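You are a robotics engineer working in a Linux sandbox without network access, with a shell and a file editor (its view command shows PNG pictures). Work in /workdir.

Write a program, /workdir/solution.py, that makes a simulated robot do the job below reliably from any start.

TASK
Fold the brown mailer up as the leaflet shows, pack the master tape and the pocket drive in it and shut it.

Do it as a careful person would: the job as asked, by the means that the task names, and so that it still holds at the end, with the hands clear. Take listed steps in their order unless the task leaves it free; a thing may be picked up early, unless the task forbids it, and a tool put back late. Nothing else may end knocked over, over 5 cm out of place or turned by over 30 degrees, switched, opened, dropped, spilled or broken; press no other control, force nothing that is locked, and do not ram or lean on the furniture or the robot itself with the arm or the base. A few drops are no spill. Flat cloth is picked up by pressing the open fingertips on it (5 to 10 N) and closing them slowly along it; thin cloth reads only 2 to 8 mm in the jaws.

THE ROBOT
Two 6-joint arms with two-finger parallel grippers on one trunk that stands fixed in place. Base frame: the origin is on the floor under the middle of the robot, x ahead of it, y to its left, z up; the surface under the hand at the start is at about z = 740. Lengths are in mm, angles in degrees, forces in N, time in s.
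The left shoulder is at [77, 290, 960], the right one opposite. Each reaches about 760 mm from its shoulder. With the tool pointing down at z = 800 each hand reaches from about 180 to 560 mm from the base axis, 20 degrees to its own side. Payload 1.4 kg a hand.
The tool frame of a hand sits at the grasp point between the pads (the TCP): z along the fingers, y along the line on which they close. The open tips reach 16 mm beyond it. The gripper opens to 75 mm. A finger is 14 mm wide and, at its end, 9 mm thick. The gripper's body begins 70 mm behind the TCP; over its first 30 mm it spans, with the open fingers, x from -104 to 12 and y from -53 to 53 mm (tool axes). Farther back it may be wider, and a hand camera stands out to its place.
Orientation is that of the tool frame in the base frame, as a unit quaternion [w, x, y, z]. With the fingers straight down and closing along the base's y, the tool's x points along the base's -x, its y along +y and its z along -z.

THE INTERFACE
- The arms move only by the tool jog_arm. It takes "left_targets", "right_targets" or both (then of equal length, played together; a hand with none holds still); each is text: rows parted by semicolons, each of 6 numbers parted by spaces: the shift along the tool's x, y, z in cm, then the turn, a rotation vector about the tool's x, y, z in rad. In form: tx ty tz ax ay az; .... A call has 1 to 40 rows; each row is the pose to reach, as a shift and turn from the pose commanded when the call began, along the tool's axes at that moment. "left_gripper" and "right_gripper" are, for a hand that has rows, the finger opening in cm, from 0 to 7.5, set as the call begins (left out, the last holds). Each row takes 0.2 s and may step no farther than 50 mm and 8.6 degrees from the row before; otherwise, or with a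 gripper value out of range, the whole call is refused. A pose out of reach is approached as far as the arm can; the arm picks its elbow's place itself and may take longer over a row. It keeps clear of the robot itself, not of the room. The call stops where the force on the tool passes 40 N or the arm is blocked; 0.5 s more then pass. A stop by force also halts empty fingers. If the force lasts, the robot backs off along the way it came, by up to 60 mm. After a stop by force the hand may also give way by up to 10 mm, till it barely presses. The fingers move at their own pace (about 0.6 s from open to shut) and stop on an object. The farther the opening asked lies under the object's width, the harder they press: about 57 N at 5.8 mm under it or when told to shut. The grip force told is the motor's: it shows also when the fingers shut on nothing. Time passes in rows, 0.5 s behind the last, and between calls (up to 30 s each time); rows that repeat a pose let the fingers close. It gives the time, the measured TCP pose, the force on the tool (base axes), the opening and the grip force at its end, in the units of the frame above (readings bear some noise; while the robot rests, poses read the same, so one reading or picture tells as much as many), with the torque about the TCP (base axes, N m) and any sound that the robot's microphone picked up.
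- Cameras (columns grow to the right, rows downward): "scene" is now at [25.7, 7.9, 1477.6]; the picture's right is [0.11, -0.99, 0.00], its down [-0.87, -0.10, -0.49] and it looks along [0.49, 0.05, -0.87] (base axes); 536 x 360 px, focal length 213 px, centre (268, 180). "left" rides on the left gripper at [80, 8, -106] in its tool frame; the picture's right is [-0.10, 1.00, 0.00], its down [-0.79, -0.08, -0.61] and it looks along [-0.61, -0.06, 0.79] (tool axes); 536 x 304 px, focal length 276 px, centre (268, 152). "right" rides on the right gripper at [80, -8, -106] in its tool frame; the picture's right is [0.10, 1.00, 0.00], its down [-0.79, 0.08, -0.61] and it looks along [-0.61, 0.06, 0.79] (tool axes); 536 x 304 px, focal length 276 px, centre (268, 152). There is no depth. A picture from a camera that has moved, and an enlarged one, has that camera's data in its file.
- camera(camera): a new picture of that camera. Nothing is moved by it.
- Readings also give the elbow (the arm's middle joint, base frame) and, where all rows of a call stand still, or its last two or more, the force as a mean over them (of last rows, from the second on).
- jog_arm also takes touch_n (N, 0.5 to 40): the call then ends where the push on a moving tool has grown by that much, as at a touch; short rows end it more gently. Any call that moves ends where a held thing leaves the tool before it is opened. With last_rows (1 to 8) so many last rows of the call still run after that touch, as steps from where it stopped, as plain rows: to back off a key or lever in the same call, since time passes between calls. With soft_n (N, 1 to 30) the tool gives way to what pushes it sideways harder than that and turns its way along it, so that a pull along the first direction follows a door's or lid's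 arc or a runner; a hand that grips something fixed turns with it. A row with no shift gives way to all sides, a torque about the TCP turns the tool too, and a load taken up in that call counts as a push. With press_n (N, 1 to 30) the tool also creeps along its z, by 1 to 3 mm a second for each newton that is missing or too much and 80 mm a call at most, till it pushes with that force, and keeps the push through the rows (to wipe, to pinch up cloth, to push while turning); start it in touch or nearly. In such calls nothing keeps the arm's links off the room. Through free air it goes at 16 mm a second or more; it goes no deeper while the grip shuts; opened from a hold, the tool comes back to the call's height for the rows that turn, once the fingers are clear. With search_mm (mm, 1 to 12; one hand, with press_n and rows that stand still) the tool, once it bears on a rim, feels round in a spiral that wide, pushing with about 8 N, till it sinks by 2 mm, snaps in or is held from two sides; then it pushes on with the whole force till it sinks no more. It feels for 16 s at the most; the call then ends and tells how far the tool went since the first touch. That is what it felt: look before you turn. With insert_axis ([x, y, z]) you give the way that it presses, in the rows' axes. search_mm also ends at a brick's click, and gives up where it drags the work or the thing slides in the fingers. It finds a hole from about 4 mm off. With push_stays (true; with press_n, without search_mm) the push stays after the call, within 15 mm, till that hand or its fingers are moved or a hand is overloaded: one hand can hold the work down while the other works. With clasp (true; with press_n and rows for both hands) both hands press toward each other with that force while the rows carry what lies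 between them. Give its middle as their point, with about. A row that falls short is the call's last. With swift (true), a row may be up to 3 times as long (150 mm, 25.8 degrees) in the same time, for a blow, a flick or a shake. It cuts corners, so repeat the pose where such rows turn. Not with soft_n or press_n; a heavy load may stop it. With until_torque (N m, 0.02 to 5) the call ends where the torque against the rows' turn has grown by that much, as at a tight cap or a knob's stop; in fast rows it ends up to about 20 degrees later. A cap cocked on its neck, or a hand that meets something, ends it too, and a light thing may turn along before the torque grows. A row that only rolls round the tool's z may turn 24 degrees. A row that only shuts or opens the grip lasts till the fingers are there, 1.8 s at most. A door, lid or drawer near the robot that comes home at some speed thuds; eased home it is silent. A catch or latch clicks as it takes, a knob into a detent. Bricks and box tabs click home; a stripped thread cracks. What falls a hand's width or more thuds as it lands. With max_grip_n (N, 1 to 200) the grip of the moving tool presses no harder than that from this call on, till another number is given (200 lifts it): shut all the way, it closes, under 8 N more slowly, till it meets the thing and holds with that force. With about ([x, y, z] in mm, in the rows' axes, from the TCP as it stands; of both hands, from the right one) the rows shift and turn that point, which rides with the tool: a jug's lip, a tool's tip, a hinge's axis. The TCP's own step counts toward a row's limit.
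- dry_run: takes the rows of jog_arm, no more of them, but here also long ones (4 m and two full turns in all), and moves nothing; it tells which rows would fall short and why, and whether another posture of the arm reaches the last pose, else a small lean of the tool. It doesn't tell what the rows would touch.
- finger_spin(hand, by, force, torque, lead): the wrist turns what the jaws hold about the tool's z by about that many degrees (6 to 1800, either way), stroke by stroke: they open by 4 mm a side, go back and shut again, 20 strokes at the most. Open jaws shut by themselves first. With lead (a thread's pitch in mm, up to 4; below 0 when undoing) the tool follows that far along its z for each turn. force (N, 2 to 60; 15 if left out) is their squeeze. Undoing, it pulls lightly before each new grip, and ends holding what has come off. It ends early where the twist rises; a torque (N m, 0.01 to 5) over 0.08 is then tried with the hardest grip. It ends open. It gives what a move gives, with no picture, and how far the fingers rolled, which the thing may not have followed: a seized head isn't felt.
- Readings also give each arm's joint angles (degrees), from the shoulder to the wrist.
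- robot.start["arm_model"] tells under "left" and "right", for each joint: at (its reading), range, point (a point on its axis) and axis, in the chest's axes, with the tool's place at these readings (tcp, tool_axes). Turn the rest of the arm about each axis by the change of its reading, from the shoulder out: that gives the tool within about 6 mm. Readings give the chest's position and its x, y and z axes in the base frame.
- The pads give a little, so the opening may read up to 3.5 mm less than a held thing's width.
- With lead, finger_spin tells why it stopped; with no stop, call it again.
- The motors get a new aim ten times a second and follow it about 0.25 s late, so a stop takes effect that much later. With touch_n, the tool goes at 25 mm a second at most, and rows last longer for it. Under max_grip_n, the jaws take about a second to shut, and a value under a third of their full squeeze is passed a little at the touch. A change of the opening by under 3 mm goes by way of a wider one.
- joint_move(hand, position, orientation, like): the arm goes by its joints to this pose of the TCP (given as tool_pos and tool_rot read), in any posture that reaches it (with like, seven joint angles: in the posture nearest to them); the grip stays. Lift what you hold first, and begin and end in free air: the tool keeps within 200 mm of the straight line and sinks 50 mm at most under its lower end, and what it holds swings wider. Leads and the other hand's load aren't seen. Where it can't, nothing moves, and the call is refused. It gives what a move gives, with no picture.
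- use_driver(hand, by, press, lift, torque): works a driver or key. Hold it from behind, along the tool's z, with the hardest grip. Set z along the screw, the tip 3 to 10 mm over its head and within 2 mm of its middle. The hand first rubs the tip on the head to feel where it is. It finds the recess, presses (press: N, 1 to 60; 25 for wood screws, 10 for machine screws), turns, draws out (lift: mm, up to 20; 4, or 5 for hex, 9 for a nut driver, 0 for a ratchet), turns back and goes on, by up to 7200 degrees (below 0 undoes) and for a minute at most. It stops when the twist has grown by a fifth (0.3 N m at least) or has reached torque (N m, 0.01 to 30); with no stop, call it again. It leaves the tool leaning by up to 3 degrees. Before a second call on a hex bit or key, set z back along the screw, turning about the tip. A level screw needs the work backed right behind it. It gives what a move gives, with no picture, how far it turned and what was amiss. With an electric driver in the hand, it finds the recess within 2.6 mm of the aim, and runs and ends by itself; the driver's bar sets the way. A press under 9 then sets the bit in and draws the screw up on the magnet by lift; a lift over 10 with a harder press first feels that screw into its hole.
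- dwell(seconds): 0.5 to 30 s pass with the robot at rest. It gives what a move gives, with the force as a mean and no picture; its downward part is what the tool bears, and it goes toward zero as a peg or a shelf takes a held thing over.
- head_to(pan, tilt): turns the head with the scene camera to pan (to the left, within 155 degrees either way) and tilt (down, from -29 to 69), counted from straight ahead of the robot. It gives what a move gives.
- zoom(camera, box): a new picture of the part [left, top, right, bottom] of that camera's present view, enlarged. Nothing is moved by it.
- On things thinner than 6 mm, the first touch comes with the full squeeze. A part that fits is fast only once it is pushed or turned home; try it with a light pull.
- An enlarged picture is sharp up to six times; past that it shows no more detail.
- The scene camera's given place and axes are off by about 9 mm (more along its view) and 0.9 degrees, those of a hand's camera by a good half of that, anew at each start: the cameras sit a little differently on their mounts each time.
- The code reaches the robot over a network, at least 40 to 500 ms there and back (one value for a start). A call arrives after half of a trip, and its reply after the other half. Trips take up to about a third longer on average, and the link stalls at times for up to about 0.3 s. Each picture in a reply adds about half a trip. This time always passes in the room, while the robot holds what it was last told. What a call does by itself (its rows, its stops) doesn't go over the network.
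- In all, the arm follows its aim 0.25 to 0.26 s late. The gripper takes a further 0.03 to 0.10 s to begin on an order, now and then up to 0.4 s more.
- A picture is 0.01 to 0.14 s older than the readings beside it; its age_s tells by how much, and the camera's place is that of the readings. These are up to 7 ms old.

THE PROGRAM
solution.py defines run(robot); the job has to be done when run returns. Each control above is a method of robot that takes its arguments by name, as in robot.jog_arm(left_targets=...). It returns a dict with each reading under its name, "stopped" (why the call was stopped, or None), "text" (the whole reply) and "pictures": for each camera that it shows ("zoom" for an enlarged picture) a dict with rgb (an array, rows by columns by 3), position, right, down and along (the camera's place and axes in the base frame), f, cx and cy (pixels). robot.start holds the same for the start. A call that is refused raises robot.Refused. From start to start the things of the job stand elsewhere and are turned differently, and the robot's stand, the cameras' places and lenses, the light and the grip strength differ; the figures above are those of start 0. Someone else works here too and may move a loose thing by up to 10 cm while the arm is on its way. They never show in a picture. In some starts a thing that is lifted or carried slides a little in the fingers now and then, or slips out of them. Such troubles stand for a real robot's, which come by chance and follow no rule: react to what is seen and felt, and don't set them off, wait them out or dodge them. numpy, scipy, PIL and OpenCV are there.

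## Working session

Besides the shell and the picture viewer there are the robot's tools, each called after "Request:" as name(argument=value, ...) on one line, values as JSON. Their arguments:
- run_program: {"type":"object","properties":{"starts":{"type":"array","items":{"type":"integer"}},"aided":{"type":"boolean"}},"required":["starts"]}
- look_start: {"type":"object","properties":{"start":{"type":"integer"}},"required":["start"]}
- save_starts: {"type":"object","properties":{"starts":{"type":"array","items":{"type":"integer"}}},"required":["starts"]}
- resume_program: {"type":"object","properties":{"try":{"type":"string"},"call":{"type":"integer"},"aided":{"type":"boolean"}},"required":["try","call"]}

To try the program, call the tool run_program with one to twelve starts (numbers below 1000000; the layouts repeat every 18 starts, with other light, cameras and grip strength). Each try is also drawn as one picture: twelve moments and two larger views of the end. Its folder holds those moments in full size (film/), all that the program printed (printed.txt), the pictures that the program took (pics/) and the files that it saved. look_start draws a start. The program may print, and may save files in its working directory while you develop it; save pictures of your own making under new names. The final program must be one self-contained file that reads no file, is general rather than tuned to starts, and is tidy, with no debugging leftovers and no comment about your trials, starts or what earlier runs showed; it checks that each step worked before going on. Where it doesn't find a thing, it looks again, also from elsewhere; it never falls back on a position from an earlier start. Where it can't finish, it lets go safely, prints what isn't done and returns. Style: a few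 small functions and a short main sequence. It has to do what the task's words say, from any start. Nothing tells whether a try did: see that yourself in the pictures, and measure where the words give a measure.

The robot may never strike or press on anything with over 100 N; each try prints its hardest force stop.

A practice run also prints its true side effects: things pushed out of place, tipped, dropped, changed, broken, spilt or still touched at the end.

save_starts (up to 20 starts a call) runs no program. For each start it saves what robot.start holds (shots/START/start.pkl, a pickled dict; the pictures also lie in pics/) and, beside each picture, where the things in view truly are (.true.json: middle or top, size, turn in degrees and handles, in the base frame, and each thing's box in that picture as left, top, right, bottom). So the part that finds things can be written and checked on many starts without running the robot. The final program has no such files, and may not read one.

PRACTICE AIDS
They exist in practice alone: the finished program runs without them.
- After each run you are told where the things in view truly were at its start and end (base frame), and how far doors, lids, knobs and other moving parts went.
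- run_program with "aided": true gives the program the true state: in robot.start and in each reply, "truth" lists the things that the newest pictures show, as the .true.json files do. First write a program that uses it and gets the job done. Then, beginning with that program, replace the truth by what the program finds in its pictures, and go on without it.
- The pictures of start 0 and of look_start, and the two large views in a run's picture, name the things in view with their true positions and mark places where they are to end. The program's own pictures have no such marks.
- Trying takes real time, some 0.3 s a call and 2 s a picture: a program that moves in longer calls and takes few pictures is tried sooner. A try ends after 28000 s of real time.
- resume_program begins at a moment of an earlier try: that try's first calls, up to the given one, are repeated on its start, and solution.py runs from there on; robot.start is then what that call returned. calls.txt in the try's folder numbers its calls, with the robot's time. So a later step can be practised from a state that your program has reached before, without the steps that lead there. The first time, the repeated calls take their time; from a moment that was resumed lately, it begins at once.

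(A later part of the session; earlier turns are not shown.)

```bash
cd /workdir && cat src/p_fold.py src/p_lid.py
```

```text
class Flap:
    """A wall of the mailer, and the point of an edge by which a hand raises it."""

    def __init__(self, name, side, pivot, edge, moment):
        self.name, self.side = name, side
        self.pivot = vec(*pivot, 1.5)
        self.radius = np.linalg.norm(vec(*edge, 1.5) - self.pivot)
        self.out = (vec(*edge, 1.5) - self.pivot) / self.radius
        self.force = moment / self.radius

    def along(self, angle):
        return self.out * cos(angle) + Z * sin(angle)

    def normal(self, angle):
        return Z * cos(angle) - self.out * sin(angle)

    def edge(self, angle):
        return self.pivot + self.radius * self.along(angle)

    def behind(self, angle, overlap):
        """Where the fingertips are when they lie against the flap, so far below its edge."""
        point = self.edge(angle) - overlap * self.along(max(angle, 90)) + 8 * self.out
        return np.maximum(point, (-np.inf, -np.inf, 3))


def break_crease(job, flap, R, top, squeeze, slant=(0, 0, 0)):
    """Slides the shut fingers over the table against the edge of a flat wall and lifts it by friction."""
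    side, out = flap.side, flap.out
    beside = flap.edge(0) + 14 * out + 3 * Z
    job.go(side, at(beside + 70 * Z, R), at(beside + 10 * Z, R), speed=220, grip=0)
    job.go(side, at(beside - 6 * Z, R), at(beside - 6 * Z, R, -3.5 * Z), speed=40)
    start = job.now(side).p - 6 * out
    job.go(side, *[at(start, R, -share * min(squeeze[1][0], 7.5) * (out + slant) - 3.5 * Z) for share in np.linspace(.3, 1, 8)])
    offset = job.now(side).p - flap.edge(0)
    report(job, 'touch', ini(flap.name), side, -side)
    if abs(offset @ out - 7) > 9:
        raise Failed('the fingers missed the edge of the ' + flap.name)
    way = [at(flap.edge(a) + offset, R, flap.force * min(1, a / 8) * flap.normal(a) - np.interp(a, *squeeze) * (flap.along(a) + slant))
           for a in (0, 3, *np.arange(top, 6, -10)[::-1])]
    job.go(side, *way, speed=flap.radius * .8)
    report(job, 'lift', ini(flap.name), side, -side)
    job.go(side, at(job.now(side).p + 8 * out, R), at(flap.edge(top / 2) + 25 * out + 12 * Z, R), speed=150)


def push_over(job, flap, stance, top, overlap, last):
    """Gets behind a wall that has begun to rise, pushes it on to the top angle and holds it there. Stance gives the hand's rotation at each angle."""
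    side, start = flap.side, job.angle[flap.name]
    first = flap.behind(start, overlap) + 14 * flap.out
    job.go(side, at(first + 10 * flap.out + (overlap + 20) * Z, stance(start)), at(first, stance(start)), speed=220, grip=0)
    way = [at(flap.behind(a, overlap), stance(a), flap.force * np.interp(a, [start, start + 12], [0, 1])
              * (np.interp(a, [start, start * 1.5 + 25], [0, 1]) * flap.normal(a) - np.interp(a, [35, 50, 80], [.8, .6, 0]) * flap.along(a)))
           for a in np.linspace(start, top, 14)]
    job.go(side, *way, at(flap.behind(top, overlap), stance(top), last * flap.force * flap.normal(top)), speed=flap.radius)
    job.hands.dwell(7)
    report(job, 'over', ini(flap.name) + ' l llw', side, -side)
    job.go(side, *[at(flap.behind(a, overlap), stance(a)) for a in np.linspace(top - 10, 65, 6)], at(flap.behind(62, -25), stance(62)), speed=200)
    report(job, 'rest', ini(flap.name) + ' l llw', side, -side)


def raise_front(job):
    flap = Flap('front wall', 1, (26, -51.5), (26, -112.3), 265)
    if job.angle[flap.name] < 8:
        hold(job, -1, (0, 22), hand(-1, near=-33, roll=90), (0, -4, -18))
        break_crease(job, flap, hand(1, roll=-90), 50, ([15, 50], [8, 7.5]))
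    else:
        hold(job, -1, (-10, 62), hand(-1, near=-33, roll=90), (0, -3, -15))
        push_over(job, flap, lambda angle: hand(1, 10, 15, -90), 148, 13, 2.8)


def raise_back(job):
    """The half-raised lid outweighs the floor and tips it, so its angle is measured with the floor held down."""
    flap = Flap('back wall', -1, (-92, 51.5), (-92, 199), 265)
    if job.angle[flap.name] < 35:
        hold(job, 1, (-20, 5), hand(1, out=30, roll=60), (0, 3, -18))
        look(job, {flap.name: (0, 40)})
        for _ in range(3):
            if job.angle[flap.name] < 6:
                break_crease(job, flap, hand(-1, roll=71), 55, ([15, 50], [8, 5]), -.3 * X)
                make_way(job, -1)
                look(job, {flap.name: (0, 40)})
        lift_off(job, 1)
    if job.angle[flap.name] >= 6:
        hold(job, 1, (141, 0), hand(1, out=33, near=21), (0, 0, -18))
        push_over(job, flap, lambda angle: hand(-1, np.interp(angle, [105, 145], [39, 15]), roll=85), 145, 18, 1.3)


EAR_STANCES = {'back': ([0, 60, 100], [(42, -10, -25), (45, 10, -30), (45, 28, -30)]),
               'front': ([0, 60, 130], [(40, 18, 100), (45, 15, 90), (45, 8, 80)])}


def fold_ear(job, side, end):
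    """Pushes an ear round low down, so that its wall stays upright."""
    name, toward = '%s %s ear' % (NAME[side], end), 1 if end == 'back' else -1

    def behind(angle, gap=10, radius=36, force=0):
        frame = panel_frames({**job.angle, name: angle})[name]
        knots, stances = EAR_STANCES[end]
        R = hand(side, *(np.interp(angle, knots, column) for column in zip(*stances)))
        return at(frame((side * (80 + radius), toward * 65, -gap)), R, force * frame.R @ Z)
    start = job.angle[name]
    first = behind(start, 22, 85)[0]
    job.go(side, at(first.p + 70 * Z, first.R), at(first.p, first.R), behind(start, 22), speed=200, grip=0)
    job.go(side, *[behind(a, force=np.interp(a - start, [0, 15], [0, 3])) for a in np.linspace(start, 146, 14)], speed=45)
    job.hands.dwell(3)
    report(job, 'ear', ini(name) + ' fw bw', side, -side)
    last = behind(146)[0]
    job.go(side, behind(125), behind(110), at(behind(110)[0].p + (side * 45, 0, 70), last.R), speed=150)
    report(job, 'rest', ini(name) + ' fw bw', side, -side)


def fold_ears(job, side):
    grip_front(job, -side)
    report(job, 'grip', 'fw', -side)
    for end in ('back', 'front'):
        if job.angle['%s %s ear' % (NAME[side], end)] < 68:
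            fold_ear(job, side, end)


def by_finger(side, point, R, opening, push=(0, 0, 0)):
    """The waypoint that puts the middle of one finger's tip on a point: the inner finger, or the front one if the hand is rolled."""
    return at(point + R @ (0, -side * (opening / 2 + 4), 4), R, push)


def side_parts(side):
    return [NAME[side] + part for part in (' outer wall', ' wall top', ' inner wall')]


def behind_strip(side, outer, bend, across=0., along=0., gap=5):
    """The waypoint that lays the inner finger on the end of a side flap whose two upper creases share the bend."""
    parts, slope = side_parts(side), outer + bend
    frame = panel_frames(dict(zip(parts, (outer, bend / 2, bend / 2))))[parts[2]]
    lean, near = np.interp(slope, [60, 130, 180, 240], [0, 15, 15, 0]), np.interp(slope, [40, 100], [0, 32])
    point = frame((side * 209.5, np.interp(slope, [40, 120], [-20, -13]), -1.5)) - turn(-side * Y, max(slope, 90 - lean)) @ (side * 20, 0, gap)
    return by_finger(side, np.maximum(point, (-np.inf, -np.inf, 8)), hand(side, lean, near), 62, frame.R @ (-side * along, 0, across))


def roll_over(job, side):
    """Pushes a half-raised side flap up, over the ears and down with one finger, while the other comes to lie outside."""
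    names = ' '.join(map(ini, side_parts(side)))
    outer, top, inner = (job.angle[name] for name in side_parts(side))
    bend, first = top + inner, behind_strip(side, outer, top + inner, gap=20)[0]
    job.go(side, at(first.p + (side * 10, 0, 60), first.R), at(first.p, first.R), speed=220, grip=62)
    steps = [(o, bend + np.interp(o - outer, [0, 20], [0, 22]), np.interp(o - outer, [0, 15], [.5, 1.7]), np.interp(o + bend, [30, 70], [2, 0]))
             for o in np.linspace(outer, 90, 7)]
    steps += [(90, b, 3.3, np.interp(b, [90, 130], [0, -2])) for b in np.linspace(min(bend + 22, 130), 152, 9)[1:]]
    for i in range(0, len(steps), 5):
        job.go(side, *(behind_strip(side, *step) for step in steps[i:i + 5]), speed=70)
        report(job, 'roll %d %d' % steps[i + 4][:2], names + ' fw bw l llw', side)
        if side * (job.now(side).p - behind_strip(side, *steps[i + 4])[0].p)[0] > 8.5 or np.linalg.norm(job.hands.arm[side].force()) > 10:
            job.go(side, *(behind_strip(side, *step[:2]) for step in steps[i + 3::-2]), at(first.p, first.R), speed=70)
            raise Failed('the %s wall is caught' % NAME[side])


def rock(job, side, squeeze, lean):
    """Grips the double wall and leans inward. The fingers roll on it, and the inner one draws the inner wall down."""
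    R, clicks, x = hand(side, 0, 32), job.hands.clicks, job.now(side).p[0]
    job.hands.grip(side, 14)
    job.go(side, at((x, -10, 25), R))
    job.hands.grip(side, 0, squeeze)
    point = job.now(side).p
    for angle in np.linspace(0, lean, 4):
        if job.hands.clicks == clicks:
            job.go(side, *[at(point, turn(Y, -side * angle) @ R, (side * angle * squeeze / 80, 0, -12))] * 2, speed=30)
            report(job, 'rock %g %.0f' % (squeeze, angle), ' '.join(map(ini, side_parts(side))), side)
    job.go(side, at(job.now(side).p, job.now(side).R))
    job.hands.grip(side, 16)
    job.go(side, at(point, R))


def stroke(job, side, squeeze, lean):
    """Grips the double wall lightly and pushes down, so that the fingers slide and drag the inner wall along."""
    R, clicks, x = hand(side, lean, 32), job.hands.clicks, job.now(side).p[0]
    job.hands.grip(side, 14)
    job.go(side, at((x, -10, 39), R))
    job.hands.grip(side, 0, squeeze)
    for force in 14, 19, 24:
        if job.hands.clicks == clicks and job.now(side).p[2] > 25:
            job.go(side, at((x, -10, 32), R, -force * Z), speed=30)
            report(job, 'stroke', ' '.join(map(ini, side_parts(side))), side)
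    job.go(side, at(job.now(side).p, R))


def latch(job, side):
    """Squeezes the double wall shut, and works the inner wall down till its tab clicks into the slot."""
    names = ' '.join(map(ini, side_parts(side))) + ' fw bw'
    R, clicks = hand(side, 0, 32), job.hands.clicks
    job.go(side, *[at((side * 84, -10, 26), R, -6 * Z)] * 2, grip=46)
    job.go(side, at((side * 79, -10, job.now(side).p[2]), R))
    report(job, 'deep', names, side)
    for way, squeeze, lean in [(rock, 20, 13), (rock, 12, 15), (rock, 30, 15), (stroke, 6, 0), (stroke, 7, 2), (stroke, 6, -2), (stroke, 8.5, 1), (stroke, 5, 4)] * 2:
        if job.hands.clicks == clicks and job.hands.grip(side, 0) > 11:
            report(job, 'jam', names, side)
            job.go(side, at(job.now(side).p, R, 4 * Z), at(job.now(side).p, R))
        report(job, 'shut', names, side)
        if job.hands.clicks > clicks:
            break
        way(job, side, squeeze, lean)


def flatten_wing(job):
    """Pushes back the wing by which the back wall was raised, as it would stand in the side flap's way."""
    R = hand(-1, 35, 10, 90)
    job.go(-1, at((-135, 5, 150), R), at((-108, 12, 118), R), speed=200, grip=0)
    job.go(-1, at((-108, 60, 118), R, 2.5 * Y), speed=60)
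    report(job, 'flatten', 'llw l bw', -1)
    job.go(-1, at((-108, 25, 118), R), at((-150, 5, 140), R), speed=150)
    job.angle['left lid wing'] = -3
    report(job, 'flat', 'llw l bw', -1)


def raise_side(job, side):
    """Lifts a side flap off the table, and tells whether a finger fits under its end."""
    names = side_parts(side)

    def risen():
        return panel_frames(job.angle)[names[2]]((side * 209.5, 0, 0))[2] >= 15
    for _ in range(3):
        if not risen():
            break_crease(job, Flap(names[0], side, (side * 83.3, -27), (side * 209.5, -27), 160), hand(side), 55, ([3, 15], [6, 3]))
            make_way(job, side)
            look(job, dict.fromkeys(names[:2], (0, 50)))
    return risen()


def fold_side(job, side):
    """One hand holds the mailer by its lid while the other rolls a side flap over the ears."""
    place_tray(job, side)
    grip_panel(job, -side, 'lid', (-side * 57, 51, 91), turn(X, -2) @ hand(-side, 55, 0, 90), 15)
    report(job, 'held', 'fw bw l', -side)
    if side < 0:
        flatten_wing(job)
        make_way(job, -1)
    look(job, {'back wall': (60, 100)})
    if raise_side(job, side):
        roll_over(job, side)
        clicks = job.hands.clicks
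        try:
            latch(job, side)
        finally:
            job.hands.grip(side, 40)
            if job.hands.clicks == clicks:  # a loose inner wall would hook the finger
                job.go(side, *(behind_strip(side, *step) for step in ((90, 150), (90, 130), (80, 110), (60, 100), (45, 90, 0, 0, 25))), speed=60, grip=62)
                report(job, 'backed', ' '.join(map(ini, side_parts(side))), side)


def fold_walls(job):
    attempt(job, 'raise the front wall', raise_front, lambda: job.angle['front wall'] > 74, {'front wall': (0, 100)}, 7)
    attempt(job, 'raise the back wall', raise_back, lambda: job.angle['back wall'] > 62, {'back wall': (0, 100), 'left lid wing': (0, 50)})
    mark(job, 'back')
    place_tray(job)
    for side in NAME:
        ears = ['%s %s ear' % (NAME[side], end) for end in ('back', 'front')]
        attempt(job, 'fold the %s ears' % NAME[side], lambda job: fold_ears(job, side), lambda: min(job.angle[ear] for ear in ears) > 68,
                {'back wall': (56, 100), **dict.fromkeys(ears, (0, 110))}, 3)
    mark(job, 'ears')
    for side in NAME:
        parts = side_parts(side)
        attempt(job, 'fold the %s wall' % NAME[side], lambda job: fold_side(job, side), lambda: sum(job.angle[part] for part in parts) > 245,
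                {'back wall': (56, 100), **dict.fromkeys(parts[:2], (2, 90))})
    mark(job, 'tray')


TUCKED = 112  # bent so far, the tuck flap passes the front wall and keeps most of its spring


def behind_tuck(job, angle, opening, gap=0, push=(0, 0, 0), radius=34):
    """The waypoint that lays the right hand's front finger on the outside of the tuck flap."""
    frame = panel_frames({**job.angle, 'tuck flap': angle})['tuck flap']
    R = turn(X, job.angle['lid'] * (job.angle['lid'] > 12) + np.interp(angle, [40, TUCKED], [0, -30])) @ hand(1, 55, 0, 90)
    return by_finger(1, frame((18, 212 + radius, -gap - np.interp(angle, [0, 60], [6.5, 10]))), R, opening, frame.R @ push)


def fold_tuck(job):
    """Clamps the lid high up and pushes the tuck flap over."""
    opening = 54
    grip_panel(job, -1, 'lid', (-58, 50, 116), hand(-1, 72, 1, 90), 14)
    report(job, 'clamp', 'bw l tf llw', -1)
    look(job, {'back wall': (70, 100)})
    start, holder = job.angle['tuck flap'], job.now(-1)
    first = behind_tuck(job, start, opening, 18, radius=43)[0]
    job.go(1, at(first(-85 * Z) - 70 * Y, first.R), at(first(-85 * Z), first.R), at(first.p, first.R), speed=200, grip=opening)
    for part in np.split(np.r_[start + np.arange(3), np.linspace(start + 10, TUCKED + 5, 12)], 3):
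        way = [behind_tuck(job, a, opening, push=np.interp(a - start, [0, 3, 40], [2, 7, 6]) * Z, radius=43) for a in part]
        job.both({1: way, -1: [at(holder.p, holder.R, -14 * Z - push * Y) for _, push in way]}, speed=45)
        report(job, 'tuck %d' % part[-1], 'bw l tf', 1, -1)
    job.hands.dwell(5)
    last = behind_tuck(job, 60, opening, 15)[0]
    job.go(1, behind_tuck(job, 95, opening), at(last.p, last.R), at(last(-60 * Z), last.R))
    report(job, 'rest', 'bw l tf', 1, -1)


def fold_wing(job, side):
    """Pushes a wing round with the front finger and pinches it flat against the lid."""
    name, R, opening = NAME[side] + ' lid wing', hand(side, 74, 0, 90), 52
    names = 'bw l tf llw rlw'
    grip_panel(job, -side, 'front wall', (-side * 22, -55, 49), turn(X, 4) @ hand(-side, 62, 0, 90), 16, 86)
    report(job, 'held', names, -side)
    look(job)

    def behind(angle, gap=5, force=0):
        give = {'back wall': np.interp(force * cos(angle), [-2, 0, 2], [84, job.angle['back wall'], 91]), 'lid': 1.6 * force * cos(angle)}
        frame = panel_frames({**job.angle, **give, name: angle})[name]
        return by_finger(side, frame((side * 113, 152, -1.5 - gap)), R, opening, force * frame.R @ Z)
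    start = job.angle[name]
    first = behind(start, 22)[0]
    job.go(side, at(first(-45 * Z) - 60 * Y + 15 * Z, R), at(first(-45 * Z), R), at(first.p, R), speed=200, grip=opening)
    for part in np.split(np.r_[start + np.arange(3), np.linspace(start + 10, 135, 12)], 3):
        job.go(side, *[behind(a, force=np.interp(a - start, [0, 3, 40], [1.5, 5, 4])) for a in part], speed=45)
        report(job, 'wing %d' % part[-1], names, side, -side)
    job.go(side, at(job.now(side).p - 10 * Y, R), grip=30)
    job.hands.grip(side, 9)
    report(job, 'pinch', names, side, -side)
    job.hands.dwell(5)
    job.go(side, behind(140), behind(110), behind(90), behind(80, 12), at(behind(80, 12)[0](-60 * Z), R), grip=opening)
    report(job, 'rest', names, side, -side)


def lid_frame(job, angle):
    return panel_frames({**job.angle, 'lid': angle})['lid']


def straddle(job):
    """Pushes the tuck flap down toward the lid's crease, and holds it so between the fingers."""
    opening, start = 54, job.angle['tuck flap']
    first = behind_tuck(job, start, opening, 18)[0]
    job.go(1, at(first(-70 * Z), first.R), at(first.p, first.R), speed=200, grip=opening)
    for part in np.split(np.linspace(start, TUCKED - 4, 6), 2):
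        job.go(1, *[behind_tuck(job, a, opening, push=np.interp(a - start, [0, 15], [0, 5.5]) * vec(0, -np.interp(a, [70, 105], [.6, 0]), 1)) for a in part], speed=45)
        report(job, 'push %d' % part[-1], 'bw l tf', 1)
    job.hands.grip(1, 36)
    report(job, 'straddle', 'bw l tf', 1)


def swing_lid(job):
    """Carries the lid round till the tuck flap's end is behind the front wall. Gives the point of the lid that the back finger lies on."""
    straddle(job)
    start = job.angle['lid']
    grasp = lid_frame(job, start).inverse() @ job.now(1)

    def on_lid(angle):
        """The force that shuts the lid and neither tips nor slides the mailer."""
        return lid_frame(job, angle).R @ vec(0, -min(7, 2.6 / np.tan(np.radians(max(angle, 1)))), 2.6)
    job.go(1, at(job.now(1).p, job.now(1).R, on_lid(start) * (start > 12) - 7 * Z * (start <= 12)))
    report(job, 'free', 'bw l tf llw rlw', 1)
    for a, b in ((8, 24), (32, 48), (52, 58), (62, 70)):
        if b > start:
            job.go(1, *[(lid_frame(job, a) @ grasp, on_lid(a)) for a in np.linspace(max(a, start), b, 3)], speed=50)
        report(job, 'lid %d' % b, 'fw bw l tf llw rlw', 1)
    return grasp((0, -22, -4))


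def shut_lid(job):
    """Swings the lid over and presses it home, while the other hand sets the front wall upright."""
    spot, opening = swing_lid(job), 48

    def press(angle, slant, force):
        R = turn(X, slant) @ hand(1, 50, 0, 90)
        return at(lid_frame(job, angle)(spot) + R @ (0, opening / 2 + 4, 4), R, force * lid_frame(job, angle).R @ Z)
    job.go(1, press(72, 15, 2.6), press(76, 0, 3), speed=40, grip=opening)
    report(job, 'let go', 'fw bw l tf llw rlw', 1)
    job.go(1, press(84, -5, 5), press(92, -10, 11), speed=40)
    report(job, 'home', 'fw bw l tf llw rlw', 1)
    R = hand(-1, 45, 20, 90)
    job.go(-1, at((-75, -100, 90), R), at((-45, -76, 48), R), speed=200, grip=0)
    job.go(-1, at((-45, -62, 48), R, 3.5 * Y), speed=40)
    job.hands.dwell(10)
    report(job, 'upright', 'fw bw l tf llw rlw', 1, -1)
    job.go(-1, at((-45, -80, 48), R), at((-75, -100, 90), R))
    job.go(1, press(90, -10, 0), at(press(90, -10, 0)[0].p + 70 * Z, press(90, -10, 0)[0].R), speed=40)
    job.angle.update({'back wall': 91, 'tuck flap': 88})
    report(job, 'shut', 'fw bw l tf llw rlw', 1)


def close_up_lid(job):
    place_tray(job)
    attempt(job, 'fold the tuck flap', fold_tuck, lambda: job.angle['tuck flap'] > 20, {'tuck flap': (-20, 80)}, 3)
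    job.angle['tuck flap'] = 62  # seen almost edge on, it can't be measured well
    mark(job, 'tuck')
    for side in NAME:
        wing = NAME[side] + ' lid wing'
        attempt(job, 'fold the ' + wing, lambda job: fold_wing(job, side), lambda: job.angle[wing] > 84, {wing: (0, 120)}, 4)
    mark(job, 'wings')
    place_tray(job)
    attempt(job, 'shut the lid', shut_lid, lambda: job.angle['lid'] > 84, {'lid': (0, 96)}, 3)
```

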